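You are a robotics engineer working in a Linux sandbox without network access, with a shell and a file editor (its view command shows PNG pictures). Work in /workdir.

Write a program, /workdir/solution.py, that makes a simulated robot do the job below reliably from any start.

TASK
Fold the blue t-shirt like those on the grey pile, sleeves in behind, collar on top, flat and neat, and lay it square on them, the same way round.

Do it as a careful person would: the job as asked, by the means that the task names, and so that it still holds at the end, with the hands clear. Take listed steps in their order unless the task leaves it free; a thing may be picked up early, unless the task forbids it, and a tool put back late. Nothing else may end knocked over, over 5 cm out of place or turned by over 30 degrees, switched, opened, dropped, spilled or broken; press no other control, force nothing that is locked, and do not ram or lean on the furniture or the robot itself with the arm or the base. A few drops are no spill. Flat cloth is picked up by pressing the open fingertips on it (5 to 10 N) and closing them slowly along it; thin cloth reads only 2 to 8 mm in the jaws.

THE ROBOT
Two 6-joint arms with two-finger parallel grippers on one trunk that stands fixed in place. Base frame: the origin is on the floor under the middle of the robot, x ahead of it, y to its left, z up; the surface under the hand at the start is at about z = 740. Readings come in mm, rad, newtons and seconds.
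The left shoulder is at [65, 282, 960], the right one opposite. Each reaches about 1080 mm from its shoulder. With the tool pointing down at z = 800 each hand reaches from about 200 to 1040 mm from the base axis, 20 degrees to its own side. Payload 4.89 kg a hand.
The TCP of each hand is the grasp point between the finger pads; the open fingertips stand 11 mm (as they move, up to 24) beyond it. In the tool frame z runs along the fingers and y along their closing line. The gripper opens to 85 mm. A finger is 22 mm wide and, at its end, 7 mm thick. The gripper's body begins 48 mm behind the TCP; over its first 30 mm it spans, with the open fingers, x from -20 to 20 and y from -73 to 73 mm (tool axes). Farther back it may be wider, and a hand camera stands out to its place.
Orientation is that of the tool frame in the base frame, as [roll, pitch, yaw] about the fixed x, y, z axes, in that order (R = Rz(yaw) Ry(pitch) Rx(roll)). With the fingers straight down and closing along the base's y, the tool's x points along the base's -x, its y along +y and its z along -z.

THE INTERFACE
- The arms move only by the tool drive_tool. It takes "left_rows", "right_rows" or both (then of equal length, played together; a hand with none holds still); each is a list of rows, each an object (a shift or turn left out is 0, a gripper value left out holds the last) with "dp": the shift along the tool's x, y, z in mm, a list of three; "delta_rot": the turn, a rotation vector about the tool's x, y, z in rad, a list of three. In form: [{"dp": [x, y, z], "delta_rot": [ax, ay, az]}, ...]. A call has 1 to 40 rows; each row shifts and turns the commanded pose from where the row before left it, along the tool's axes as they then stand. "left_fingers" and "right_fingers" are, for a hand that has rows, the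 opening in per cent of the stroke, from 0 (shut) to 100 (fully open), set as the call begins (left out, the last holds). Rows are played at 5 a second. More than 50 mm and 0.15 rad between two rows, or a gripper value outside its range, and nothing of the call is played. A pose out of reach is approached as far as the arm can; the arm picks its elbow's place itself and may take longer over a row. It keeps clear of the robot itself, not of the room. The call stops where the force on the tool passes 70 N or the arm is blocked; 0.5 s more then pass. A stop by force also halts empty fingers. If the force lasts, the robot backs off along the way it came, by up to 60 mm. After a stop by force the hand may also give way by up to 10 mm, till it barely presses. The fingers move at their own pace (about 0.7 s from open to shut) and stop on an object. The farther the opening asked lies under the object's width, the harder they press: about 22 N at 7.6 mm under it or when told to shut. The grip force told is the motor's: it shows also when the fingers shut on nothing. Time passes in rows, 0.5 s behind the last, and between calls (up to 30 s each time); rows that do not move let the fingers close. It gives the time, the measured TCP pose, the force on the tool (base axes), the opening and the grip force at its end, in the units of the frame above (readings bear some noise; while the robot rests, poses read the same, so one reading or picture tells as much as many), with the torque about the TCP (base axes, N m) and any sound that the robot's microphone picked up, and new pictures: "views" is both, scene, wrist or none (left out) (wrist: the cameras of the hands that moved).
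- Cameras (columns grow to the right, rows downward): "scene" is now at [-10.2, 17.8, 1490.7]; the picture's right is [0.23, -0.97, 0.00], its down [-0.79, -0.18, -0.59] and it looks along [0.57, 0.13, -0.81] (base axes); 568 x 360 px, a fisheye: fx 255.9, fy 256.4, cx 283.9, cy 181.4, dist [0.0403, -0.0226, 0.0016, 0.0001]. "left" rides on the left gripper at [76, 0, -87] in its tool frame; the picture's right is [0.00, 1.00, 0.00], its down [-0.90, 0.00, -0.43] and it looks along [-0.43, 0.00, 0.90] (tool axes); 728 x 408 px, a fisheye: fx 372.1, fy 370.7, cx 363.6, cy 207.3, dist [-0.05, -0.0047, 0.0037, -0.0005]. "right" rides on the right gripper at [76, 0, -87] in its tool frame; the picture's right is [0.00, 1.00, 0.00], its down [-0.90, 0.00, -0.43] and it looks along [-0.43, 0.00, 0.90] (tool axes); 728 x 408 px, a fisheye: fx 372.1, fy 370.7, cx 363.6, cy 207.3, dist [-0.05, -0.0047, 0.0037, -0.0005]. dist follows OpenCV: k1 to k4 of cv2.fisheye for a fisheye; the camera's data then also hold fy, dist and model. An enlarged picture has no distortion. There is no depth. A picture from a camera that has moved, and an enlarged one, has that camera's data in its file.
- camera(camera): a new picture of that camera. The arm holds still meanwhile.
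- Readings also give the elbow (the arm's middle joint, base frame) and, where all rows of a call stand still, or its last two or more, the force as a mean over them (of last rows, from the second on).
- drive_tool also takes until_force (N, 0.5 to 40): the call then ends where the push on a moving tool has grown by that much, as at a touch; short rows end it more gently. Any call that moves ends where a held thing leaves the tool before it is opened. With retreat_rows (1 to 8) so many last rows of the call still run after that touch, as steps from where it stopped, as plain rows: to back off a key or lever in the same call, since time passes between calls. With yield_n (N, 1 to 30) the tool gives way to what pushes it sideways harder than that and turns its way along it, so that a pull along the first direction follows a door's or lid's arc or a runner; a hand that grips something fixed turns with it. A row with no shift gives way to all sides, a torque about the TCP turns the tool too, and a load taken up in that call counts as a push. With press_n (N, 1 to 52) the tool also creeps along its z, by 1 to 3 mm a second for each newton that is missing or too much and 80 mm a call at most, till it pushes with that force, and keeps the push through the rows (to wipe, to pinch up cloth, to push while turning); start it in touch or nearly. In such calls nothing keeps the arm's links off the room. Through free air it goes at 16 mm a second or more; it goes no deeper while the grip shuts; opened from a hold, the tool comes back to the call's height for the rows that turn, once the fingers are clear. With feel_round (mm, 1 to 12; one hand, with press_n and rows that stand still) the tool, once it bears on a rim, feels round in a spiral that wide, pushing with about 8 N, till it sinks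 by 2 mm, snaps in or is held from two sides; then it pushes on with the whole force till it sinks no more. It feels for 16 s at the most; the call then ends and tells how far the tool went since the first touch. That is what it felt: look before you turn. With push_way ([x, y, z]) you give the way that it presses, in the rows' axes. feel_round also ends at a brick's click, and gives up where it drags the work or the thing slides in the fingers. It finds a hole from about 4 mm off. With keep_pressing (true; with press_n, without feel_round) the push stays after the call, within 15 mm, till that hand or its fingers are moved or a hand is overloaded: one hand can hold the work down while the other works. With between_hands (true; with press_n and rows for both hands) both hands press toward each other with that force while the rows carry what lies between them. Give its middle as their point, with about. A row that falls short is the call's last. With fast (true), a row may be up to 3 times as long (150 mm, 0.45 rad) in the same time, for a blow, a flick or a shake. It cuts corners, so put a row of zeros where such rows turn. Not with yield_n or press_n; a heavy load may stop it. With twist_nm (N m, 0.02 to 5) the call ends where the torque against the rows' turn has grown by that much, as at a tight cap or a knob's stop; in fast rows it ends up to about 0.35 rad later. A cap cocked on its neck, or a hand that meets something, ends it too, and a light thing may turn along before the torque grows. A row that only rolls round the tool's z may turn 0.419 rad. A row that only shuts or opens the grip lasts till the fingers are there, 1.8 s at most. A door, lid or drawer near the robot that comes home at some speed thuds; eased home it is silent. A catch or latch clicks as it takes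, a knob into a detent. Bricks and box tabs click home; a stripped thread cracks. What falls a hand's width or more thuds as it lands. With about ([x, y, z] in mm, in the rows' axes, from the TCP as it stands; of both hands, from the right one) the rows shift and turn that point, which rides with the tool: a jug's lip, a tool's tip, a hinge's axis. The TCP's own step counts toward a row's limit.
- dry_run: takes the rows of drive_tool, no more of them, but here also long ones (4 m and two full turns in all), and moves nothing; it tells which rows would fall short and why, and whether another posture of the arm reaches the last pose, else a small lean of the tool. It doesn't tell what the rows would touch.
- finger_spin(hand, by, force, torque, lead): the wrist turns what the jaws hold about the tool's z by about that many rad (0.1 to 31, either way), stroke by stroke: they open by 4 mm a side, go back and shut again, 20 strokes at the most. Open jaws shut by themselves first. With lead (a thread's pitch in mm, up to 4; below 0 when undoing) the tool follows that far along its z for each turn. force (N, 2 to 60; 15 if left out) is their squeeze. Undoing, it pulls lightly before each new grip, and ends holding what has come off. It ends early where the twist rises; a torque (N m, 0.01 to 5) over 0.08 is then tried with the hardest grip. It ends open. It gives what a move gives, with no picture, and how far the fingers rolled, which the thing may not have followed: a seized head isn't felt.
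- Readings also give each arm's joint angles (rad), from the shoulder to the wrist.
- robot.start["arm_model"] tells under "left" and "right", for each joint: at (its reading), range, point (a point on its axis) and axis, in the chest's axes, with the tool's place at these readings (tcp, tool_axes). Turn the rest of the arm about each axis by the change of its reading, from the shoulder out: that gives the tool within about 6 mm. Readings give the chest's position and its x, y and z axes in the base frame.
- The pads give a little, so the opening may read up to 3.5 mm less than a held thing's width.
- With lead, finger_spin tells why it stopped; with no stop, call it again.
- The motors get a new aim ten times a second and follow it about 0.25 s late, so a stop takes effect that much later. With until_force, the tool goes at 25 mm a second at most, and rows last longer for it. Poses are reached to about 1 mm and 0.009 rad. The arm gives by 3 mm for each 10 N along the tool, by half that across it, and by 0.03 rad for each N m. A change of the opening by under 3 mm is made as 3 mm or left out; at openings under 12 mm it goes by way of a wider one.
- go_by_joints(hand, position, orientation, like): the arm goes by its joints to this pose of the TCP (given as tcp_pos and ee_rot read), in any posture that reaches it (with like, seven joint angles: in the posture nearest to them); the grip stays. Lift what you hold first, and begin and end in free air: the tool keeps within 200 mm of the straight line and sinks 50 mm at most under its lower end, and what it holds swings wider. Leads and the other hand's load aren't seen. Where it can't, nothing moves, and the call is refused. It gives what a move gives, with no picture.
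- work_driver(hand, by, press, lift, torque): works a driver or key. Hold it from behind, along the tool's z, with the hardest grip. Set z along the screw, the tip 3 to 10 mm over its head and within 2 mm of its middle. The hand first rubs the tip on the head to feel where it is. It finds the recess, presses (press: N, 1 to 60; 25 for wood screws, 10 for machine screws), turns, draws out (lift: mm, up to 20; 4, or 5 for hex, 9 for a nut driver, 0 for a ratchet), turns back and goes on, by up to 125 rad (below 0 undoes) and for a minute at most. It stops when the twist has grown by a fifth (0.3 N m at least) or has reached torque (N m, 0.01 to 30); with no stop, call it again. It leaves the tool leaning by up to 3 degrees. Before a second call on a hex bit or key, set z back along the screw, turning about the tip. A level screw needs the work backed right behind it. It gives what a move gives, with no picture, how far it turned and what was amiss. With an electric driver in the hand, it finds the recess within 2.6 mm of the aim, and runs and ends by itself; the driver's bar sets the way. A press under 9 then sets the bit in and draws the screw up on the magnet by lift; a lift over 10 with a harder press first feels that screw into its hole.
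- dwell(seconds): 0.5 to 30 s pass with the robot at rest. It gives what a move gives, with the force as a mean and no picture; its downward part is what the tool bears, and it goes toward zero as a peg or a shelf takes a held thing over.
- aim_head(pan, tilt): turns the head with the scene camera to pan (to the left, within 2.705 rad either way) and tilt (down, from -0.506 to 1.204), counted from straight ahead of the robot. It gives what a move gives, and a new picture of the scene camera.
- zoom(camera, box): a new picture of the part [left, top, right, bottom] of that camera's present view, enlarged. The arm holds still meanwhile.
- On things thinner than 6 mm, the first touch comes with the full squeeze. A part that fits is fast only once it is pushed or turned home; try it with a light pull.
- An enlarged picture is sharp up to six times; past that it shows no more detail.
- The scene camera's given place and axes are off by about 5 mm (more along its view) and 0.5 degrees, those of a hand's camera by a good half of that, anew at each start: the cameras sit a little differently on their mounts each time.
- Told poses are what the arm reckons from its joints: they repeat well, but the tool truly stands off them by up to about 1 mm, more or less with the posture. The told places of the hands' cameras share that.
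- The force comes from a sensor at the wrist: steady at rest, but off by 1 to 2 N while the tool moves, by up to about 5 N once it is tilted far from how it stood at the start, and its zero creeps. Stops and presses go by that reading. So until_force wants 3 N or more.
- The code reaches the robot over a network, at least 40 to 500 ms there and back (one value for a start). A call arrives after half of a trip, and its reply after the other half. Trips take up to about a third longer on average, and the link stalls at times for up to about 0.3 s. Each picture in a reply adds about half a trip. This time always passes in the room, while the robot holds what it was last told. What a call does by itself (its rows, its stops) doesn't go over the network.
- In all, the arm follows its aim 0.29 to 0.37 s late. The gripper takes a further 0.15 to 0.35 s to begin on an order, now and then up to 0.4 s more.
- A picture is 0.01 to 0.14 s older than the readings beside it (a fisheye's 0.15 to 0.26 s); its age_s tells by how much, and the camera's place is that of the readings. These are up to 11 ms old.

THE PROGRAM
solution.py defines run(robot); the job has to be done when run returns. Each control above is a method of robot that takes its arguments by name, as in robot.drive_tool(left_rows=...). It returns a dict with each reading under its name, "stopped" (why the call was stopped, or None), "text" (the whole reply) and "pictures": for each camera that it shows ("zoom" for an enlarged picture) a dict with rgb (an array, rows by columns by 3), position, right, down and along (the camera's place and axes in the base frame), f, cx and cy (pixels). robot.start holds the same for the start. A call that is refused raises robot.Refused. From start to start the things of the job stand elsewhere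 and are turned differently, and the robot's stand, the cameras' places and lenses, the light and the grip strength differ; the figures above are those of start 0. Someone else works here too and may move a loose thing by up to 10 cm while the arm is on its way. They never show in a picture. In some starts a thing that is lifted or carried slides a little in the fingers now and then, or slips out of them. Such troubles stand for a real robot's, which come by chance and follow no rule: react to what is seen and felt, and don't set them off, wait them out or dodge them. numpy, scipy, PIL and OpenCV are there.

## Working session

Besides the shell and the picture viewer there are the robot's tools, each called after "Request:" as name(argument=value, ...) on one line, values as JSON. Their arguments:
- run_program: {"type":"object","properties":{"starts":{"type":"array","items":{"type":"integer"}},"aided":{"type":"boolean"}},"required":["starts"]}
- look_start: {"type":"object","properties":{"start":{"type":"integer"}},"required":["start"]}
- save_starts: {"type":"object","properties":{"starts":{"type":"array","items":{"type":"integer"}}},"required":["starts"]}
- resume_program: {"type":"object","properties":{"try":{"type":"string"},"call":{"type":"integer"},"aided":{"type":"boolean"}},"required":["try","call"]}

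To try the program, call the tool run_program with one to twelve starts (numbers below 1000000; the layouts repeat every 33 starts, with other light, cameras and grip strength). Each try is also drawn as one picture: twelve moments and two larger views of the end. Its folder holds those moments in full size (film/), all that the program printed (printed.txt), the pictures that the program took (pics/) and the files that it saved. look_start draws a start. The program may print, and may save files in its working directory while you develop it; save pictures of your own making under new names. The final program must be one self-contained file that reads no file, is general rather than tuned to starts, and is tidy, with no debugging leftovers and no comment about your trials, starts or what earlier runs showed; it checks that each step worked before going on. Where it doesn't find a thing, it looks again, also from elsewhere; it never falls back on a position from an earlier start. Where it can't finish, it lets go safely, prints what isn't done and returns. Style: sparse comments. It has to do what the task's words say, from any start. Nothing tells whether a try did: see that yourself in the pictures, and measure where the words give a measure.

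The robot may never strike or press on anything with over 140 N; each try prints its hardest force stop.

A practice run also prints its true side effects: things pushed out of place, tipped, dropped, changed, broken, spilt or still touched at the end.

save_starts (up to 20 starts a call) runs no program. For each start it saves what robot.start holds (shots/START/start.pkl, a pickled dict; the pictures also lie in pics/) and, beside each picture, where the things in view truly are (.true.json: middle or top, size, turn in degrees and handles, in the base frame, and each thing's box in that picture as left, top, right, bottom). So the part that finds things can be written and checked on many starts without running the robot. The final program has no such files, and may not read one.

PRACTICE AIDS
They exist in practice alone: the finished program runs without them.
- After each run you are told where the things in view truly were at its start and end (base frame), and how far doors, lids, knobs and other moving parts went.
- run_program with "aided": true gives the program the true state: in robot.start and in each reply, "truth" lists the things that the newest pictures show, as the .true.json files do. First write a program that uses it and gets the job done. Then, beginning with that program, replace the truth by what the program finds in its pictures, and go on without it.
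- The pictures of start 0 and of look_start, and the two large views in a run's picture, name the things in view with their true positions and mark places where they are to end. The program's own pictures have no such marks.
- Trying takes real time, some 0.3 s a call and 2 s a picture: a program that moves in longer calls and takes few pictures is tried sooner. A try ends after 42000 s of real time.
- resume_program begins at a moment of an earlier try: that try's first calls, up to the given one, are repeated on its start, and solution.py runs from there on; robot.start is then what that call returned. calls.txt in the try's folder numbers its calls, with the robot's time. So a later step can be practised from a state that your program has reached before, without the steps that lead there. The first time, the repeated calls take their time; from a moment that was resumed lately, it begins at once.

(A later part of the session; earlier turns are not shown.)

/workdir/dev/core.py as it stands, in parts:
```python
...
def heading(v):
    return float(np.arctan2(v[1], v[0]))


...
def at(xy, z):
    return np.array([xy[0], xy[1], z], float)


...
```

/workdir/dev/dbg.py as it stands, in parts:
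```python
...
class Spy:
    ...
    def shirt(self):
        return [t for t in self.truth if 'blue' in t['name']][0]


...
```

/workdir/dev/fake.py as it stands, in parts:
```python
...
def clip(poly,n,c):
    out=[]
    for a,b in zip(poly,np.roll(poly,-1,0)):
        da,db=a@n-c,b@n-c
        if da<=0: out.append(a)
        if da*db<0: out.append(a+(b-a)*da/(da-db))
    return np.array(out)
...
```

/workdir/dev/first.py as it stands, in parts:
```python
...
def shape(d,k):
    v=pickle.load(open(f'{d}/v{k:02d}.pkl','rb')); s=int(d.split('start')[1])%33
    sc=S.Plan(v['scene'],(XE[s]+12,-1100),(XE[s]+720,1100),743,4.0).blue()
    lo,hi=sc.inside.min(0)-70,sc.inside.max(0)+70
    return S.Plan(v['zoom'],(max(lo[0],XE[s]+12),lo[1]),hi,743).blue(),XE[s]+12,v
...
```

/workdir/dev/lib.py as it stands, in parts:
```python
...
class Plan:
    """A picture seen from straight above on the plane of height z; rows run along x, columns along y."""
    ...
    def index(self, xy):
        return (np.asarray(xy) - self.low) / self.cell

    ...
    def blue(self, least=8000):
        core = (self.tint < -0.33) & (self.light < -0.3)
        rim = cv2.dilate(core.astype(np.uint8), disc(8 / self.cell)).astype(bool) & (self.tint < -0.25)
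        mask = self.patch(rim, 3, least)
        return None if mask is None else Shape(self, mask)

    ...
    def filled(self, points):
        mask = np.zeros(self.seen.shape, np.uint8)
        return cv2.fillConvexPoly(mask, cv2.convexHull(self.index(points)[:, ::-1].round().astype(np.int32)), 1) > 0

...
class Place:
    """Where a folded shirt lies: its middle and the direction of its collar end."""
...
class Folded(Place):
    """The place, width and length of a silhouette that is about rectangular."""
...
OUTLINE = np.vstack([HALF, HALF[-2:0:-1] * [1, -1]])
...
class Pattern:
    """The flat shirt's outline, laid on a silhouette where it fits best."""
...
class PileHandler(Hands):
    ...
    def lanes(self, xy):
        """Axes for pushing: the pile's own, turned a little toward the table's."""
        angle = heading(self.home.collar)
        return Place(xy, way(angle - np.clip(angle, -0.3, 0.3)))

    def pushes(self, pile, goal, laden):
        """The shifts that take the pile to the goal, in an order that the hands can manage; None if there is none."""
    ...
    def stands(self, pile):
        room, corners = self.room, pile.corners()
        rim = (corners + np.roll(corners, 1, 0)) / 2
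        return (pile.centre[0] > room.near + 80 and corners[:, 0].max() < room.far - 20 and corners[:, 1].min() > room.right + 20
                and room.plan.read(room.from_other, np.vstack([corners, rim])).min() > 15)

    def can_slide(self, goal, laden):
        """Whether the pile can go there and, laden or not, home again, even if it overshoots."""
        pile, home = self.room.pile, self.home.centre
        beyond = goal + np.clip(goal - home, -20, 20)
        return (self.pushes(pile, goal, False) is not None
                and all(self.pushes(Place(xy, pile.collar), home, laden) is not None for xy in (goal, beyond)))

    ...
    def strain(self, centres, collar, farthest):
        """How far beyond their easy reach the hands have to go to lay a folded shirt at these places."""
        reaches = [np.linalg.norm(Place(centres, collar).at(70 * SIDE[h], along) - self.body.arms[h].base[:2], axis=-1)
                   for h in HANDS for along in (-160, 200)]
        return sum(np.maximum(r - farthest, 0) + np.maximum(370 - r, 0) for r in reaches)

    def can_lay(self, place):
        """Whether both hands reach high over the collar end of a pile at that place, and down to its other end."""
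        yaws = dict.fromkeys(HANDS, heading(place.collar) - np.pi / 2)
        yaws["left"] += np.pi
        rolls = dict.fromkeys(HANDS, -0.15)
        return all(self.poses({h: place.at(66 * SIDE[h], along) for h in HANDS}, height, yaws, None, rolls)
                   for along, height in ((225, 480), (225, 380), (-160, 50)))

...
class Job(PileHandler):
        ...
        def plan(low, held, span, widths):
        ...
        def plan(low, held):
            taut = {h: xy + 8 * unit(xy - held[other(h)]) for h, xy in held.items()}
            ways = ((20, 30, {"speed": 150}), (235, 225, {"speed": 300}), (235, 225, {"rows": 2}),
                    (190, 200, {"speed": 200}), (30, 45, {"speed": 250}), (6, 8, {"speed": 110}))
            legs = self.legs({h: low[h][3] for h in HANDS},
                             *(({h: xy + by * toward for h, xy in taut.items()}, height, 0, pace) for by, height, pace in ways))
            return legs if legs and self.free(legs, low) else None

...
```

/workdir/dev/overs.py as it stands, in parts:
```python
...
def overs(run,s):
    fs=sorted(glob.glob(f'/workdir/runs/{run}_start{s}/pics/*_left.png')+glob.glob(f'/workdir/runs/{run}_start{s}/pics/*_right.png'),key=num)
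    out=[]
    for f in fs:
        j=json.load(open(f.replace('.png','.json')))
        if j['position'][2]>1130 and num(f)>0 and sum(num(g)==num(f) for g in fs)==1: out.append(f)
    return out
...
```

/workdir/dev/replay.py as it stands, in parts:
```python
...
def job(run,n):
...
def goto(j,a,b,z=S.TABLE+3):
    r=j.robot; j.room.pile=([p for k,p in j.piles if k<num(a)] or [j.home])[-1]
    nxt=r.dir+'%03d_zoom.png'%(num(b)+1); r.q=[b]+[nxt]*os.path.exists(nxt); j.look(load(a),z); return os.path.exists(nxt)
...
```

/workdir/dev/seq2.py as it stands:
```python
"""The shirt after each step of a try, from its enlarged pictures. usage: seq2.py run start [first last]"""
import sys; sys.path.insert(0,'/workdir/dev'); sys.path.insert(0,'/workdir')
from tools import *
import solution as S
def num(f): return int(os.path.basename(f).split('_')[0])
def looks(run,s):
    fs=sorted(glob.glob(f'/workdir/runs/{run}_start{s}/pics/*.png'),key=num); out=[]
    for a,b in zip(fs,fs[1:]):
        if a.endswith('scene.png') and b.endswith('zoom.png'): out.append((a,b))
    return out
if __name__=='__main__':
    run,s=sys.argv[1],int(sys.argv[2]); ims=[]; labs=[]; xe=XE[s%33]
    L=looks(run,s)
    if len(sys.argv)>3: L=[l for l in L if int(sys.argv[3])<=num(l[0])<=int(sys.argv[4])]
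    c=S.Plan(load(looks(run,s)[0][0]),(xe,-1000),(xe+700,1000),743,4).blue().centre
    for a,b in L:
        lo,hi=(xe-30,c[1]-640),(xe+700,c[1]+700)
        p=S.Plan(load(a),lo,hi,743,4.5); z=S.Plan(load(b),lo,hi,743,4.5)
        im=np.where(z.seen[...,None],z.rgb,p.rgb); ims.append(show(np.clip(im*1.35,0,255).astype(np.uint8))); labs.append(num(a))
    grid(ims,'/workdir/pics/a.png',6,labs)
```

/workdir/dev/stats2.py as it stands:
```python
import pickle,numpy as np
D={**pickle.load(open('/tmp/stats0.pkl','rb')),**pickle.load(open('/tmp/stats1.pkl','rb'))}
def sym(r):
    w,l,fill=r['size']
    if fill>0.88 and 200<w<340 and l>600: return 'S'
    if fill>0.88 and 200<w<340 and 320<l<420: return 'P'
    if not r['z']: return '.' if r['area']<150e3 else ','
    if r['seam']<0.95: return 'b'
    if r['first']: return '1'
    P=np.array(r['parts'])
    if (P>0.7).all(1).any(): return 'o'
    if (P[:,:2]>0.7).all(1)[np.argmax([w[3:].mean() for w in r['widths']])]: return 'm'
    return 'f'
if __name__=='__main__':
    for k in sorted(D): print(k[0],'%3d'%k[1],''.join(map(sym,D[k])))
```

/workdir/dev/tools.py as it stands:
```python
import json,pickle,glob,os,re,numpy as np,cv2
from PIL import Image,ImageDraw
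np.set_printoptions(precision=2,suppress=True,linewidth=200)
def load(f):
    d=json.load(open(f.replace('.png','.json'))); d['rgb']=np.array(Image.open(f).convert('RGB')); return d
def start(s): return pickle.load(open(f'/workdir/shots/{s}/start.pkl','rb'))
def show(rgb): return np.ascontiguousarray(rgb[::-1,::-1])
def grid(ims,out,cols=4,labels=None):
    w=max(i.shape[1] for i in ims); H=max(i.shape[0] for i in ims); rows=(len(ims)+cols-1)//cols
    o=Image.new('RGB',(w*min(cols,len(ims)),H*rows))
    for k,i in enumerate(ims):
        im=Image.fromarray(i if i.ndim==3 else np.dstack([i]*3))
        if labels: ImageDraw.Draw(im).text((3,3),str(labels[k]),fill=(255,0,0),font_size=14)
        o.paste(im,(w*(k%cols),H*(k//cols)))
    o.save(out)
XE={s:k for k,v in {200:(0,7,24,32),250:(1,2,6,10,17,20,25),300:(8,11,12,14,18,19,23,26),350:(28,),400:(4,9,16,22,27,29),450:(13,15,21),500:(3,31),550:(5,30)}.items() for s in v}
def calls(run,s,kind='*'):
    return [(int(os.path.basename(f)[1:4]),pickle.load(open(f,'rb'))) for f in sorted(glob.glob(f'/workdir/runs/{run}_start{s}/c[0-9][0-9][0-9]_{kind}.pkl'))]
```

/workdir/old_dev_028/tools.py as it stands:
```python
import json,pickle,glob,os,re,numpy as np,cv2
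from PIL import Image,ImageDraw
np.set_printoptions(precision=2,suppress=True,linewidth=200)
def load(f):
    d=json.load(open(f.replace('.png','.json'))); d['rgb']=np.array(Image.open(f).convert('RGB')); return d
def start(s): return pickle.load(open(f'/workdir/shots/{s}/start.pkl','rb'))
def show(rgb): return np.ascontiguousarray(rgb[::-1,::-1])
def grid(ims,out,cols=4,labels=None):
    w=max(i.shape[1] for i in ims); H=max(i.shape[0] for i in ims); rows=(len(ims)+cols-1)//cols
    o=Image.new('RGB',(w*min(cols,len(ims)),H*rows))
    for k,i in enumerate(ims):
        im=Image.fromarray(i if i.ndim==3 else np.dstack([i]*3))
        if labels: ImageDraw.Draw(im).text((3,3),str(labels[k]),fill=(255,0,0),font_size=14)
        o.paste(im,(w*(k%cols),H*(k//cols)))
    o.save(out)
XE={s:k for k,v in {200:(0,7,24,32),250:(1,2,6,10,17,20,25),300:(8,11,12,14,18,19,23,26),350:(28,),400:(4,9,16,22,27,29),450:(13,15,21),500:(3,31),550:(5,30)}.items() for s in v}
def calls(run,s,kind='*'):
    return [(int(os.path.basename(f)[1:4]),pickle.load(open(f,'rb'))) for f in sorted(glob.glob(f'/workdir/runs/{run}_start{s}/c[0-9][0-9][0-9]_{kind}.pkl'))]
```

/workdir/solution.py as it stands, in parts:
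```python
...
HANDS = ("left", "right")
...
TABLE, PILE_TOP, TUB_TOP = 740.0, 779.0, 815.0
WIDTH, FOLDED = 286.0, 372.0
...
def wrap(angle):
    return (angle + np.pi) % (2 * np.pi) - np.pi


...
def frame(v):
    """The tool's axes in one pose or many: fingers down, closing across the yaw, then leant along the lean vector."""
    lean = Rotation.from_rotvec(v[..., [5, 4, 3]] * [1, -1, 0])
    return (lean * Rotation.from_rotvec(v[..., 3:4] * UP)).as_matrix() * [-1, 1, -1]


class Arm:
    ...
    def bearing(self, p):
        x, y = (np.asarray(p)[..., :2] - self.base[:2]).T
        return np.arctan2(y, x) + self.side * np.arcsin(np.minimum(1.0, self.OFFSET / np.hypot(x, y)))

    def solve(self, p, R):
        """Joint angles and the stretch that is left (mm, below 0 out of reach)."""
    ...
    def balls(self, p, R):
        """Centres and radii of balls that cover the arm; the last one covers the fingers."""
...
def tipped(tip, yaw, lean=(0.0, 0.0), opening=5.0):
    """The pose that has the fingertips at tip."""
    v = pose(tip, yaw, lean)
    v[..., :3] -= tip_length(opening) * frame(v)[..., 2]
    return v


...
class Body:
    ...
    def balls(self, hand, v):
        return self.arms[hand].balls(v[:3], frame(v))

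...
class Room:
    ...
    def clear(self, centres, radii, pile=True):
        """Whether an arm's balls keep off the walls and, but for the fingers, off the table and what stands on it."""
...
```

```bash
cd /workdir && cat > /tmp/c.py <<'EOF'
import sys; sys.path.insert(0,'/workdir/dev'); sys.path.insert(0,'/workdir')
from replay import *
for n,k in ((129,-1),(100,-1)):
    j=job('028',n); L=looks('028',n); goto(j,*L[k]); r=j.room
    print(n,num(L[k][0]),'near',r.near,'far',r.far,'right',r.right,'home',j.home.centre,np.degrees(S.heading(j.home.collar)),'pile',r.pile.centre,np.degrees(S.heading(r.pile.collar)),[(a,p.centre.round()) for a,p in j.piles])
    home=j.home
    aside, along = (g.ravel() for g in np.meshgrid(np.arange(-100, 660, 20), np.arange(-240, 1, 20)))
    goals = j.lanes(home.centre).at(aside, along)
    likely = (j.strain(goals, home.collar, 1030) < 130) & (goals[:, 0] > r.near + 100)
    c=np.zeros(5,int)
    for g in goals[likely]:
        p=S.Place(g,home.collar); c[0]+=1
        if not j.stands(p): continue
        c[1]+=1
        if not j.can_lay(p): continue
        c[2]+=1
        if j.pushes(r.pile,g,False) is None: continue
        c[3]+=1
        if j.can_slide(g,True): c[4]+=1
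    print(c)
    im=r.plan.rgb.copy(); im[r.other]=(255,0,0); im[(r.from_pile<0)&(r.from_pile>-8)]=(0,255,0)
    Image.fromarray(show(im)).resize((im.shape[1]*2,im.shape[0]*2)).save(f'/tmp/o{n}.png')
grid([np.array(Image.open(f'/tmp/o{n}.png')) for n in (129,100)],'/workdir/pics/a.png',1)
EOF
python /tmp/c.py
```

```text
129 158 near 548.4178466796875 far 1232.4178466796875 right -608.2811279296875 home [ 850.52 -217.09] -10.782136385744403 pile [ 856.51 -304.85] -9.792398076973045 [(5, array([ 851., -217.])), (13, array([ 857., -305.])), (166, array([ 853., -209.]))]
[387 387  69   0   0]
100 603 near 248.52978515625 far 920.52978515625 right -1184.614013671875 home [ 517.25 -900.19] 5.0204656430407315 pile [ 509.85 -323.78] 7.00829231237962 [(5, array([ 517., -900.])), (117, array([ 518., -900.])), (124, array([ 510., -324.]))]
[125 125  28  28  13]
```

View /workdir/pics/a.png

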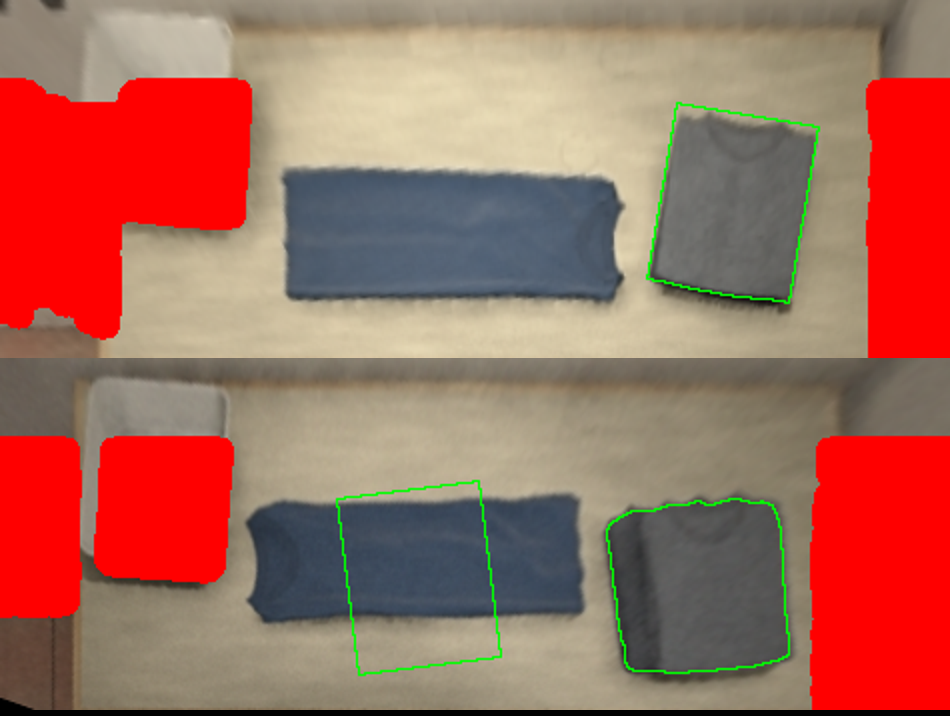

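```bash
cd /workdir && cat dev/pile.py | sed -n 52,125p && cat > /tmp/c.py <<'EOF'
import sys; sys.path.insert(0,'/workdir/dev'); sys.path.insert(0,'/workdir')
from replay import *
from solution import *
n=129; j=job('028',n); L=looks('028',n); goto(j,*L[-1]); r=j.room; b=j.body
for pile in (r.pile,j.home):
  ahead=-pile.collar; side=pile.centre-ahead*(FOLDED/2-14); print(side)
  for hand in HANDS:
    own=b.arms[hand].bearing(side)
    for lean in (0,-0.25,-0.5,-0.7):
      for turn in (np.pi,0):
        yaw=own+wrap(heading(ahead)+turn-own)
        if abs(yaw-own)>2.8: continue
        tip=lambda d,z: tipped(at(side+(d-11*np.cos(lean))*ahead,TABLE+z+11*abs(lean)),yaw,lean*ahead,85.)
        print(hand,lean,turn,[round(float(b.arms[hand].solve(v[:3],frame(v))[1])) for v in (tip(-36,150),tip(-36,52),tip(-36,7),tip(-20,7),tip(0,7))],[r.clear(*b.balls(hand,v),pile=False) for v in (tip(-36,150),tip(-36,7))])
EOF
python /tmp/c.py
```

```text
    def uncovered(self, shirt):
        """The shift of the pile from its supposed place, told by grey cloth that shows beside the shirt on it."""
        pile, plan = self.room.pile, shirt.plan
        beside = plan.distance(shirt.mask)
        grey = plan.grey(2500, (beside < 60) & (plan.xy[..., 0] > self.room.near + 10))
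        if grey is None or beside[grey.mask].min() > 6:
            return np.zeros(2)
        beyond = lambda d, half: max(d.max() - half, 0) + min(d.min() + half, 0)
        return pile.at(*map(beyond, pile.own(grey.inside), (WIDTH / 2, FOLDED / 2))) - pile.centre

    def plan_push(self, pile, shift, laden):
        """Legs that push the pile by one of its sides with both open fingertips; leaning, they pass under a shirt on top."""
        b, ahead, by = self.body, unit(shift), np.linalg.norm(shift)
        quarter = int(round(heading(spun(ahead, -heading(pile.collar))) / (np.pi / 2)))
        normal = spun(pile.collar, quarter * np.pi / 2)
        side = pile.centre - ahead * (FOLDED / 2 - 6, WIDTH / 2, FOLDED / 2 - 14, WIDTH / 2)[quarter] / (ahead @ normal)
        for lean, hand, turn in product((0.6, 0.4, 0.2, 0) if laden else (0.2, 0, 0.4, -0.25, -0.5), HANDS[::-1], (np.pi, 0)):
            own = b.arms[hand].bearing(side)
            yaw = own + wrap(heading(normal) + turn - own)
            tip = lambda d, z: tipped(at(side + (d - 11 * np.cos(lean)) * ahead, TABLE + z + 11 * abs(lean)), yaw, lean * normal, 85.0)
            legs = [{hand: tip(-36, 150)}, {hand: tip(-36, 7), "speed": 250}, {hand: tip(by, 7), "speed": 110},
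                    {hand: tip(by - 30, 7), "speed": 200}, {hand: tip(by - 45, 150), "speed": 300}]
            path = np.array(b.paths(legs[1:], legs[0])[hand])
            wrists = path[:, :3] - Arm.HAND * frame(path)[..., 2]
            if abs(yaw - own) < 2.8 and b.reaches(hand, path, 8.0).all() and wrists[:, 0].min() > 240:
                clear = all(self.room.clear(*b.balls(hand, v), pile=False) for v in path[::2])
                if clear and self.refuge(hand, path[[0, -1]], self.PARKED[other(hand)]) is not None:
                    return hand, legs
        return None

    def lanes(self, xy):
        """Axes for pushing: the pile's own, turned a little toward the table's."""
        angle = heading(self.home.collar)
        return Place(xy, way(angle - np.clip(angle, -0.3, 0.3)))

    def pushes(self, pile, goal, laden):
        """The shifts that take the pile to the goal, in an order that the hands can manage; None if there is none."""
        lanes = self.lanes(pile.centre)
        aside, along = lanes.own(goal)
        aside, along = aside * across(lanes.collar), along * lanes.collar
        routes = [(aside, along), (along, aside)][::1 if aside @ aside > along @ along else -1]
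        # The pile's far end is easiest to reach straight ahead of the right arm.
        part = np.clip((self.body.arms["right"].base[1] - pile.centre[1]) / (aside[1] or 1), 0, 1)
        for route in routes + [(part * aside, along, (1 - part) * aside)]:
            shifts = [s for s in route if np.linalg.norm(s) > 19]
            stops = [pile.moved(sum(shifts[:k], np.zeros(2))) for k in range(len(shifts) + 1)]
            if all(self.stands(stop) for stop in stops[1:]) and all(self.plan_push(*step, laden) for step in zip(stops, shifts)):
                return shifts
        return None

    def stands(self, pile):
        room, corners = self.room, pile.corners()
        rim = (corners + np.roll(corners, 1, 0)) / 2
        return (pile.centre[0] > room.near + 80 and corners[:, 0].max() < room.far - 20 and corners[:, 1].min() > room.right + 20
                and room.plan.read(room.from_other, np.vstack([corners, rim])).min() > 15)

    def can_slide(self, goal, laden):
        """Whether the pile can go there and, laden or not, home again, even if it overshoots."""
        pile, home = self.room.pile, self.home.centre
        beyond = goal + np.clip(goal - home, -20, 20)
        return (self.pushes(pile, goal, False) is not None
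                and all(self.pushes(Place(xy, pile.collar), home, laden) is not None for xy in (goal, beyond)))

    def slide(self, goal, laden=False):
        """Pushes the pile to the goal; returns whether it got there."""
        room = self.room
        for _ in range(6):
            shifts = self.pushes(room.pile, goal, laden)
            if not shifts:
                break
            hand, legs = self.plan_push(room.pile, shifts[0], laden)
            log('   push', hand, shifts[0].round(), 'lean', legs[0][hand][4:])
            idle = {other(hand): self.refuge(hand, [leg[hand] for leg in legs], self.PARKED[other(hand)])}
[1026.  -334.1]
left 0 3.141592653589793 [-357, -346, -344, -329, -312] [True, True]
left 0 0 [-357, -346, -344, -329, -312] [True, True]
left -0.25 3.141592653589793 [-300, -291, -290, -276, -258] [True, True]
left -0.25 0 [-300, -291, -290, -276, -258] [True, True]
left -0.5 3.141592653589793 [-251, -245, -246, -232, -214] [True, True]
left -0.5 0 [-251, -245, -246, -232, -214] [True, True]
left -0.7 3.141592653589793 [-220, -218, -221, -207, -189] [True, True]
left -0.7 0 [-220, -218, -221, -207, -189] [True, True]
right 0 3.141592653589793 [-108, -93, -90, -75, -55] [True, True]
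right -0.25 3.141592653589793 [-45, -33, -31, -15, 4] [True, True]
right -0.5 3.141592653589793 [11, 18, 18, 33, 52] [True, True]
right -0.7 3.141592653589793 [46, 48, 45, 60, 80] [True, True]
[1019.49 -249.27]
left 0 3.141592653589793 [-303, -292, -289, -274, -256] [True, True]
left -0.25 3.141592653589793 [-245, -235, -233, -219, -200] [True, True]
left -0.5 3.141592653589793 [-193, -187, -188, -173, -155] [True, True]
left -0.7 3.141592653589793 [-161, -159, -162, -147, -129] [True, True]
right 0 3.141592653589793 [-111, -97, -94, -78, -59] [True, True]
right -0.25 3.141592653589793 [-50, -38, -36, -21, -2] [True, True]
right -0.5 3.141592653589793 [4, 11, 11, 25, 44] [True, True]
right -0.7 3.141592653589793 [37, 40, 37, 52, 70] [True, True]
```

```bash
cd /workdir && cat > /tmp/v.py <<'EOF'
import sys; sys.path.insert(0,'/workdir/dev'); sys.path.insert(0,'/workdir')
from replay import *
ims=[];labs=[]
for run,n,ks in (('028',107,(157,170,183,321,368,391)),('028',100,(290,302,314)),('028',115,(186,199,571))):
    j=job(run,n)
    for a,b in looks(run,n):
        if num(a) in ks:
            goto(j,a,b); p=S.Pattern(j.shirt,j.room.near); c=j.shirt.centre
            pl=S.Plan(load(b),c-[350,420],c+[350,420],743,1.6); g=pl.rgb.astype(float).mean(2); m=np.median(g[pl.filled(j.shirt.inside[::50])])
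            im=np.clip((g/m-1)*330+120,0,255).astype(np.uint8); im=np.dstack([im]*3)
            cv2.polylines(im,[pl.index(p.at(*S.OUTLINE.T))[:,::-1].round().astype(np.int32)],True,(255,0,0),1)
            ims.append(show(im)); labs.append(f'{n} {num(a)}')
grid(ims,'/workdir/pics/a.png',3,labs)
EOF
python /tmp/v.py
```

```text
(no output)
```

View /workdir/pics/a.png

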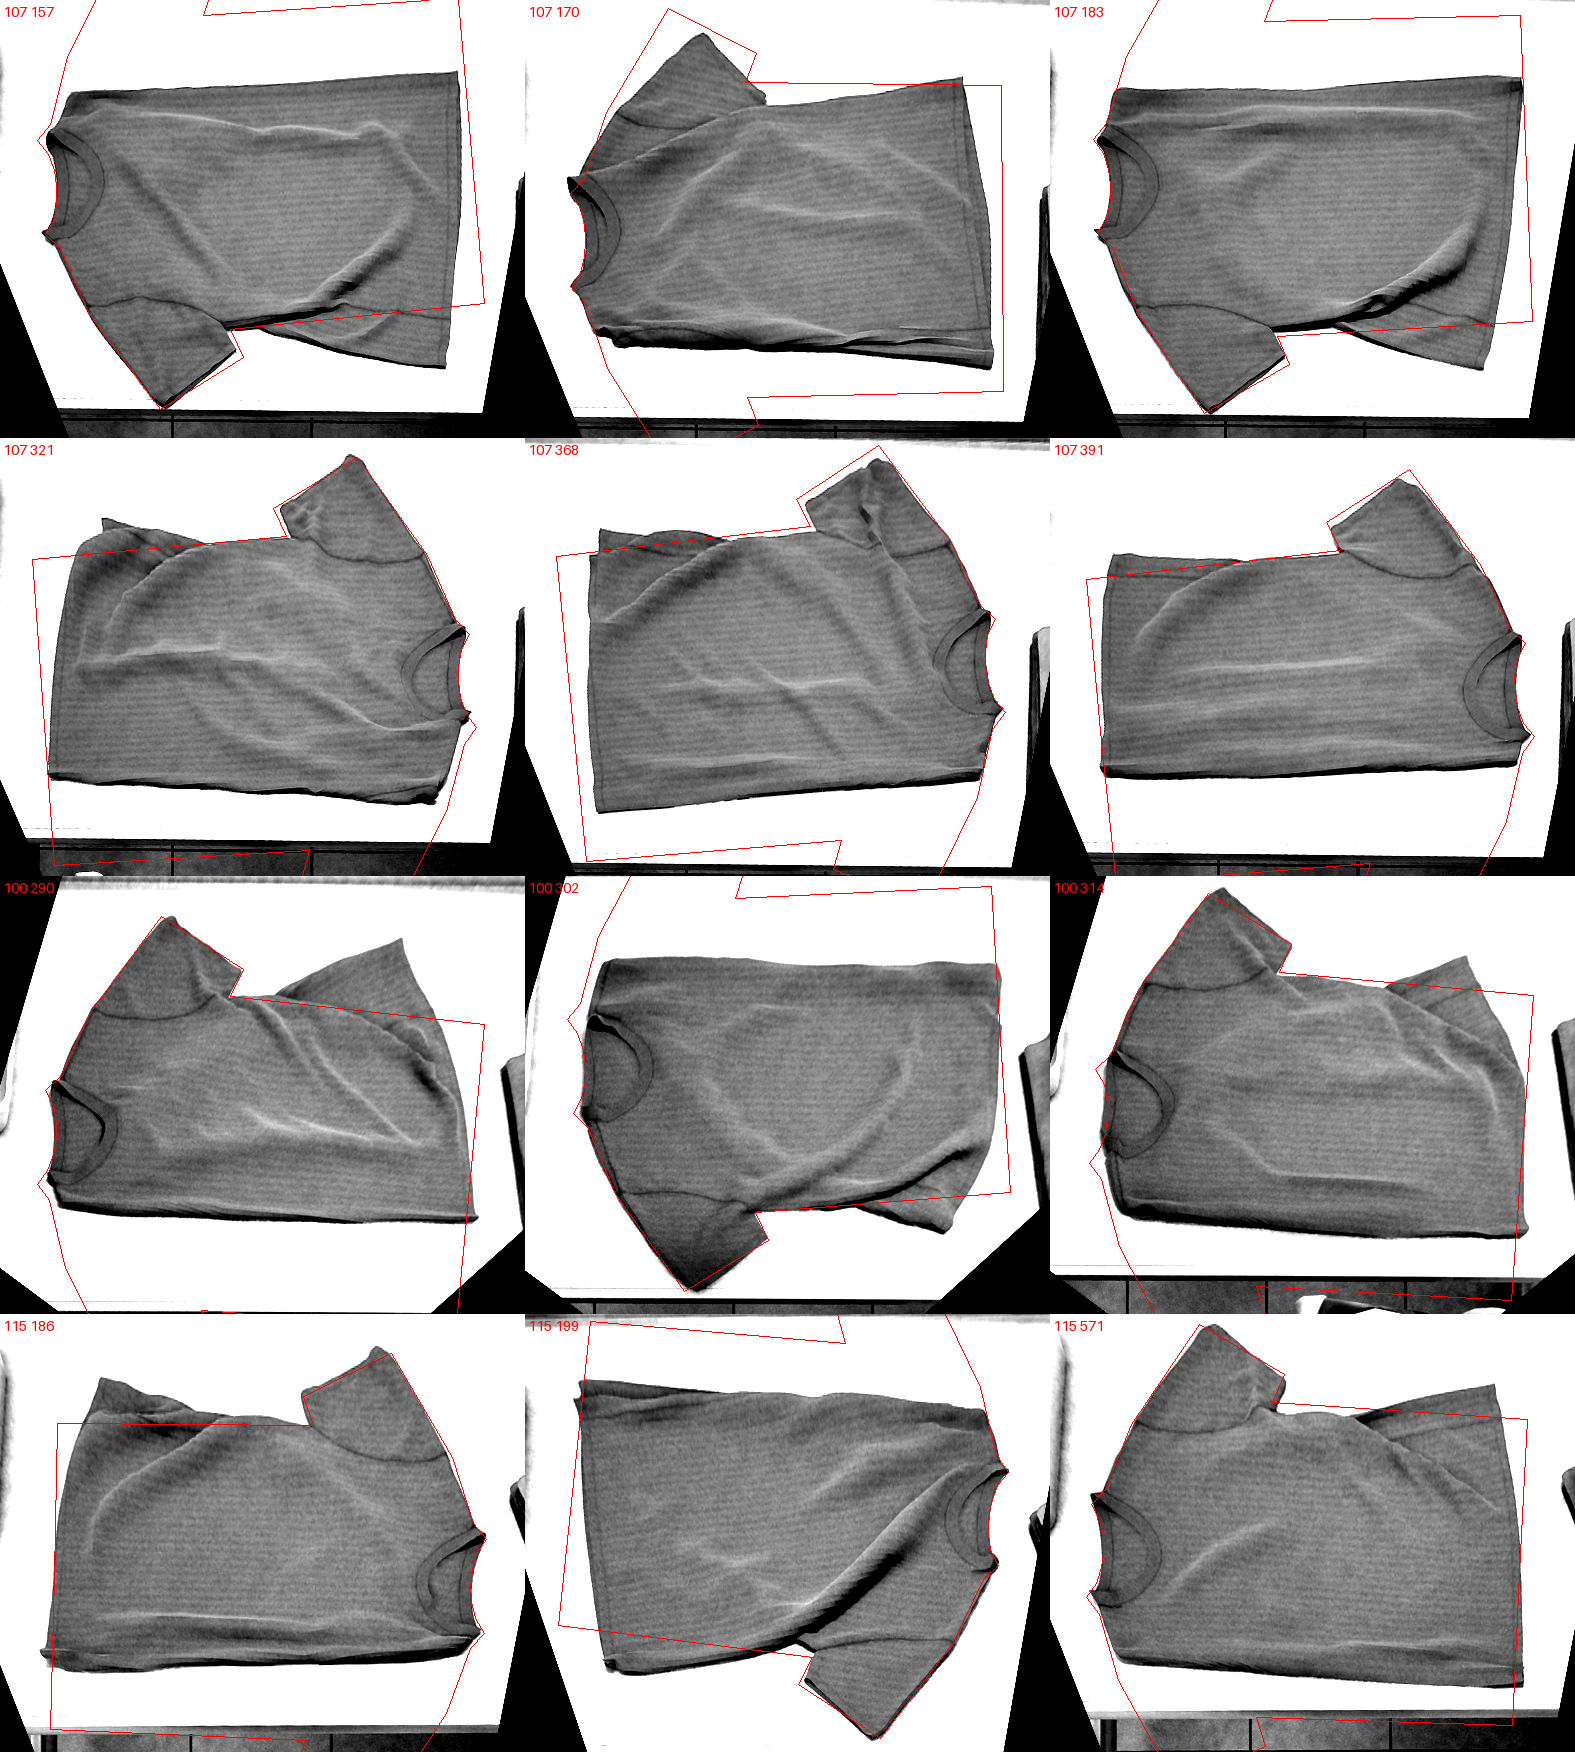

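```bash
cd /workdir && cat > /tmp/w.py <<'EOF'
import sys; sys.path.insert(0,'/workdir/dev'); sys.path.insert(0,'/workdir')
from replay import *
from stats2 import D,sym
def prof(sh,ds):
    f=S.Folded(sh); a,b=f.own(sh.points); d=b.max()-b
    neck=(d<50)&(np.abs(a)<105); pk=[a[m][np.argmax(b[m])] for m in (neck&(a>20),neck&(a<-20)) if m.any()]; c=np.mean(pk)
    L=np.array([(a[np.abs(d-x)<12].max(initial=0)-c) for x in ds]); R=np.array([(-a[np.abs(d-x)<12].min(initial=0)+c) for x in ds])
    return f,L,R
ims=[];labs=[]
for n in (100,103,104,106,107,112,115,119,122,127,130):
    rows=D[('028',n)]; s=''.join(map(sym,rows)); ov=overs('028',n)
    for m in re.finditer('SP',s):
        i=m.start(); xe=XE[n%33]; b=load(rows[i]['b']); c=S.Plan(b,(xe,-1000),(xe+700,1000),746,4).blue().centre
        pl=S.Plan(b,c-400,c+400,746); f,L,R=prof(pl.blue(),(60,110,170,250,370,520,660))
        if not 660<f.length<730: continue
        print(n,rows[i]['k'],'strip ',(L+R).round(),' L-R',(L-R).round()[[0,4,6]])
        k=0
        for fo in ov:
            if rows[i]['k']<num(fo)<rows[i]['k']+75 and k<2:
                p=load(fo); pos=np.array(p['position']); al=np.array(p['along']); c=(pos+al*(779-pos[2])/al[2])[:2]; c=c+0.25*(pos[:2]-c)
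                pl=S.Plan(p,c-290,c+290,(748,787)[k],2.); sh=pl.blue()
                if sh is None or sh.area<80e3: continue
                f,L,R=prof(sh,(60,110,170,250,345)); print('      ',('table','pile ')[k],(L+R).round(),' L',L.round(),'R',R.round(),'len %.0f ptp %.0f'%(f.length,np.ptp(f.own(sh.points)[0]))); k+=1
EOF
cd dev && python /tmp/w.py
```

```text
100 101 strip  [235. 234. 238. 238. 241. 245. 241.]  L-R [-1.  1.  0.]
       table [268. 261. 266. 261. 245.]  L [131. 125. 129. 126. 119.] R [137. 136. 137. 134. 125.] len 378 ptp 268
       pile  [298. 284. 282. 272. 253.]  L [150. 144. 143. 142. 137.] R [149. 140. 139. 131. 116.] len 374 ptp 299
103 210 strip  [234. 234. 234. 236. 240. 249. 267.]  L-R [-3. -4. -2.]
       table [295. 283. 275. 267. 239.]  L [140. 143. 139. 132. 114.] R [155. 140. 137. 135. 125.] len 373 ptp 300
       pile  [314. 304. 291. 270. 256.]  L [146. 140. 133. 124. 117.] R [168. 165. 158. 146. 139.] len 366 ptp 316
103 335 strip  [246. 246. 244. 247. 250. 248. 260.]  L-R [-25. -27. -33.]
       table [272. 273. 269. 265. 254.]  L [134. 137. 133. 125. 121.] R [138. 137. 136. 140. 134.] len 378 ptp 277
       pile  [287. 288. 276. 263. 260.]  L [137. 135. 129. 121. 119.] R [150. 153. 147. 141. 141.] len 374 ptp 290
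104 145 strip  [238. 240. 237. 236. 246. 252. 273.]  L-R [-1.  1.  6.]
       table [268. 269. 269. 266. 247.]  L [116. 111. 109. 107.  98.] R [152. 158. 160. 159. 149.] len 356 ptp 277
       pile  [305. 294. 283. 272. 259.]  L [122. 119. 115. 106. 100.] R [183. 174. 167. 166. 159.] len 357 ptp 305
104 307 strip  [246. 246. 248. 250. 247. 248. 254.]  L-R [-7. -7.  6.]
       table [248. 257. 260. 270. 278.]  L [155. 159. 155. 161. 164.] R [ 93.  99. 105. 109. 114.] len 360 ptp 284
104 385 strip  [254. 249. 244. 236. 235. 246. 264.]  L-R [-23. -42. -22.]
       table [272. 272. 267. 257. 237.]  L [125. 126. 120. 115. 104.] R [147. 147. 146. 143. 133.] len 366 ptp 274
       pile  [289. 293. 286. 267. 245.]  L [122. 121. 116. 108.  96.] R [167. 173. 170. 159. 149.] len 361 ptp 295
106 106 strip  [232. 235. 237. 240. 241. 247. 253.]  L-R [-1.  5.  3.]
       table [275. 278. 280. 269. 252.]  L [135. 140. 139. 134. 126.] R [140. 138. 141. 135. 126.] len 379 ptp 282
       pile  [297. 297. 287. 272. 260.]  L [138. 137. 134. 131. 119.] R [159. 160. 153. 140. 141.] len 370 ptp 299
107 658 strip  [243. 243. 239. 239. 248. 249. 259.]  L-R [-6.  3.  3.]
       table [289. 277. 274. 270. 254.]  L [144. 148. 144. 140. 132.] R [145. 129. 130. 130. 122.] len 377 ptp 294
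       pile  [317. 318. 305. 274. 260.]  L [156. 156. 148. 134. 128.] R [161. 162. 157. 140. 132.] len 371 ptp 319
112 108 strip  [240. 240. 242. 241. 246. 250. 256.]  L-R [12. 13. 12.]
       table [276. 274. 272. 260. 256.]  L [145. 144. 144. 135. 130.] R [131. 130. 128. 125. 126.] len 385 ptp 276
       pile  [291. 290. 284. 275. 266.]  L [163. 159. 154. 149. 147.] R [128. 131. 131. 126. 120.] len 376 ptp 295
115 280 strip  [244. 250. 255. 254. 257. 256. 241.]  L-R [ 4. 13.  3.]
       table [292. 290. 285. 276. 263.]  L [132. 135. 135. 129. 120.] R [160. 155. 150. 147. 143.] len 364 ptp 296
       pile  [319. 302. 292. 271. 257.]  L [128. 125. 118. 109. 102.] R [191. 178. 174. 162. 155.] len 358 ptp 319
119 123 strip  [238. 239. 238. 240. 243. 248. 253.]  L-R [32. 36. 38.]
       table [276. 281. 280. 270. 253.]  L [141. 148. 146. 138. 130.] R [134. 134. 133. 132. 123.] len 375 ptp 283
       pile  [291. 287. 275. 259. 254.]  L [142. 141. 137. 130. 124.] R [149. 146. 138. 129. 130.] len 365 ptp 292
122 131 strip  [238. 238. 235. 240. 248. 260. 268.]  L-R [-15. -29. -23.]
       table [264. 268. 276. 270. 259.]  L [129. 133. 134. 130. 124.] R [135. 135. 142. 140. 134.] len 376 ptp 276
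       pile  [287. 284. 273. 263. 252.]  L [131. 131. 127. 122. 119.] R [155. 153. 146. 140. 133.] len 367 ptp 288
127 148 strip  [237. 231. 230. 234. 239. 249. 256.]  L-R [-14. -23. -15.]
       table [276. 268. 262. 247. 239.]  L [138. 140. 138. 127. 119.] R [138. 129. 124. 120. 120.] len 380 ptp 279
       pile  [288. 285. 275. 262. 253.]  L [143. 142. 137. 129. 126.] R [145. 143. 138. 133. 126.] len 376 ptp 288
130 94 strip  [240. 234. 235. 233. 245. 247. 259.]  L-R [-10.  -7. -17.]
       table [284. 284. 286. 269. 247.]  L [151. 153. 163. 153. 139.] R [134. 131. 123. 116. 109.] len 390 ptp 296
130 268 strip  [254. 255. 246. 240. 234. 232. 238.]  L-R [-27. -36. -33.]
       table [281. 292. 288. 266. 247.]  L [155. 166. 165. 148. 136.] R [126. 126. 123. 118. 111.] len 374 ptp 293
       pile  [295. 286. 284. 268. 250.]  L [148. 142. 143. 135. 122.] R [147. 144. 141. 134. 128.] len 357 ptp 296
```

```bash
cd /workdir && cat runs/028_start107/printed.txt | cut -c1-250; python - <<'EOF'
import sys; sys.path.insert(0,'/workdir/dev')
from replay import *
fs=sorted(glob.glob('/workdir/runs/028_start107/pics/*.png'),key=num)
print(' '.join(os.path.basename(f)[:-4].replace('_scene','S').replace('_zoom','z').replace('_left','L').replace('_right','R') for f in fs))
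T=[float(l.split()[1]) for l in open('/workdir/runs/028_start107/calls.txt')]
K=[l.split()[3][0] for l in open('/workdir/runs/028_start107/calls.txt')]
s=''
for i in range(1,len(T)): s+= ('\n%d: '%(i+2) if K[i]=='z' and K[i-1]!='z' else '') if K[i]=='z' else ' %.1f'%(T[i]-T[i-1])
print(s)
EOF
```

```text
Trying again: the shirt slipped from the fingers
Trying again: stopped in row 4 (right hand): the force on the tool passed its limit at 84 N (the readings are from after the stop); the commanded pose is now the measured one
Trying again: the shirt slipped from the fingers
Not done with the blue shirt: it could not be folded and laid on the pile
000S 000L 000R 002S 003S 004z 005R 013R 015S 016z 017L 027S 028z 029L 040S 041z 042R 042L 057S 058z 059R 068S 069z 070L 070R 082S 083z 084L 093S 094z 095z 096L 096R 108S 109z 110z 111R 111L 118S 119z 120z 121L 121R 131S 132z 133z 134L 134R 144S 145z 146z 147L 147R 157S 158z 159z 160L 160R 170S 171z 172z 173R 173L 183S 184z 185z 186R 194S 195z 196R 203S 204z 205L 205R 216S 217z 218R 225S 226z 227L 227R 237S 238z 239R 246S 247z 248L 248R 257S 258z 259L 266S 267z 269R 276S 277z 278R 278L 287S 288z 289L 296S 297z 298R 298L 308S 309z 310z 311R 311L 321S 322z 323z 324R 324L 333S 334z 335z 336L 336R 344S 345z 346z 347R 347L 356S 357z 358z 359R 359L 368S 369z 370z 371L 371R 380S 381z 382z 383R 383L 391S 392z 393z 394L 401S 402z 404R 411S 412z 413R 413L 422S 423z 424L 431S 432z 433L 433R 443S 444z 445L 452S 453z 455R 462S 463z 464R 471S 472z 473L 473R 483S 484z 485L 492S 493z 494L 494R 503S 504z 505L 512S 513z 514R 514L 524S 525z 526L 533S 534z 535R 535L 545S 546z 547L 554S 555z 556L 556R 565S 566z 567z 568R 568L 578S 579z 581R 588S 589z 590R 590L 600S 601z 602z 603R 603L 612S 613z 614z 615R 615L 624S 625z 626z 627L 627R 636S 637z 638z 639L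 639R 647S 648z 649z 650L 650R 658S 659z 661L 661R 670S 671z 672L 673R 679R 680S 682L 682R 690S 691z 697R 698S
 1.1 1.3
5:  2.9 2.1 2.5 1.2 2.5 2.4 2.9 1.7
14:  2.7 1.3 3.9 1.3 2.8 2.0 5.7 3.1
23:  2.3 1.2 3.9 1.4 1.3 2.2 1.2 5.5 3.1
33:  2.1 1.4 3.9 1.3 1.3 2.2 1.2 2.8 4.8 2.6 5.4 3.9
46:  2.4 1.2 4.1 1.4 3.2 1.1 5.7 4.5
55:  2.2 1.3 3.9 1.4 1.4 1.5 2.7 2.6 3.0 3.6 2.8
67:  2.3 1.2 3.9 1.4 6.4 1.2 6.5 3.1
76:  2.9 1.3 3.9 1.4 1.4 2.1 2.1 3.7 3.4 3.6 3.1
89:  2.3 2.2 4.8 1.4 1.3 1.8 3.3
98:  2.2 1.6 3.8 1.4 6.3 1.3 3.3 2.9 3.9 3.8
110:  2.4 1.5 3.9 1.4 3.5 1.2 2.6 3.7 3.5 3.3
122:  2.3 1.5 3.9 1.3 6.4 1.2 3.7 2.8 3.6 3.6
134:  2.8 1.4 3.9 1.4 3.3 1.2 3.9 2.9 3.7 3.5
146:  2.3 2.2 3.9 1.3 3.4 2.0 3.7 3.0 3.7 2.8
158:  3.1 1.2 3.9 1.4 6.3 1.2 5.4 4.5
168:  3.2 1.2 4.0 1.3 3.2 1.1 5.4 4.8
177:  2.2 1.4 3.9 1.4 2.3 1.6 1.2 3.2 3.4 3.6 3.4
189:  2.6 1.3 3.9 1.4 6.3 1.2 5.3 4.6
198:  2.9 1.5 3.9 1.4 1.3 2.2 1.1 3.3 3.2 3.6 3.6
210:  3.4 1.3 3.8 1.6 2.1 1.2 5.5 4.5
219:  2.3 1.3 3.9 1.3 3.0 1.2 3.3 2.7 3.6 2.7
230:  3.4 1.3 3.9 2.4 6.3 1.2 5.6 3.8
239:  2.0 2.5 1.4 4.0 1.3 3.4 1.1 6.8 3.7
249:  2.1 1.3 3.9 1.4 6.4 1.1 3.3 3.4 3.6 4.2
260:  3.5 1.2 3.9 1.4 2.5 1.2 5.4 3.9
269:  2.0 1.5 3.9 1.4 1.9 1.6 1.7 2.7 3.0 3.6 2.8
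281:  2.2 1.3 3.9 1.4 2.0 1.6 1.2 2.9 4.1 3.8 2.8
294:  2.3 1.4 3.8 2.1 6.3 1.2 3.4 3.4 3.6 3.2
306:  2.2 1.4 3.9 1.4 2.2 1.1 2.9 3.4 2.6
317:  2.4 1.3 4.0 1.3 3.4 1.2 3.6 3.0 3.6 3.6
329:  2.9 2.3 3.9 1.4 6.3 1.1 2.9 2.9 3.9 3.6
341:  2.3 1.5 3.8 1.4 3.5 1.2 3.6 2.9 3.6 3.7
353:  3.1 1.3 4.0 2.1 3.0 1.8 2.5 3.4 2.8
364:  2.9 1.4 3.8 1.4 2.6 1.1 6.1 3.1
374:  1.5 2.6 1.2 4.0 1.4 2.4 1.1 6.1 4.5
384:  2.9 1.3 4.0 1.4 3.1 1.2 3.3 2.7 3.7 4.2
395:  3.1 1.3 3.8 1.4 3.2 2.0 5.7 3.8
404:  2.3 1.3 3.9 1.4 1.4 2.2 1.1 3.5 3.0 3.6 4.3
416:  3.1 1.4 3.9 1.3 2.2 1.1 5.5 3.9
425:  1.8 2.5 1.2 4.0 1.3 1.6 1.2 6.0 4.6
435:  3.0 1.2 3.9 1.4 6.3 1.2 5.3 5.4
444:  2.4 1.6 3.9 1.3 1.4 2.6 1.2 3.3 2.8 3.6 3.7
456:  3.3 1.3 3.8 1.4 2.8 1.1 5.7 3.7
465:  2.4 1.3 3.9 1.4 6.3 1.2 3.3 3.2 3.6 3.1
476:  2.9 1.2 3.9 1.4 6.3 1.2 5.5 3.2
485:  2.9 1.6 3.9 1.4 1.9 1.6 1.2 3.4 3.0 3.6 3.6
497:  3.1 1.3 3.8 2.6 6.4 1.7 5.5 3.8
506:  2.3 1.5 3.9 1.6 1.4 1.7 1.1 3.3 3.6 3.6 3.7
518:  3.1 1.3 3.9 1.4 6.4 1.1 5.7 4.0
527:  2.1 1.3 3.9 1.4 4.0 1.1 3.3 3.3 3.7 3.7
538:  3.0 2.2 3.9 1.3 6.3 1.2 3.1 2.6 3.2 6.5 3.1
551:  1.5 2.8 1.2 4.0 1.3 3.4 1.1 6.1 3.6
561:  1.8 1.4 3.9 1.4 1.3 2.2 1.8 2.4 4.0 3.6 3.4
573:  2.5 1.4 3.9 1.3 6.4 1.2 3.6 3.4 3.6 3.3
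585:  3.0 1.4 3.9 1.4 4.4 1.1 3.7 2.5 3.6 3.6
597:  3.1 2.2 3.9 2.2 3.2 1.1 3.7 2.7 3.6 2.8
609:  3.0 1.4 3.9 2.5 2.7 1.1 3.3 3.4 2.5
620:  3.0 1.5 3.9 2.4 2.4 1.2 2.6 2.7 2.8
631:  4.0 2.0 1.3 4.0 1.3 2.0 3.0 1.2 7.4 3.8 3.0
643:  2.1 2.1 1.8 1.5 1.2 2.5 5.4 2.0 1.8 2.1 2.1 1.3 4.0 1.3 3.4 1.2 7.3 4.0 2.9
663:  1.0 2.0 1.2 2.5 4.8 3.2 1.6
```

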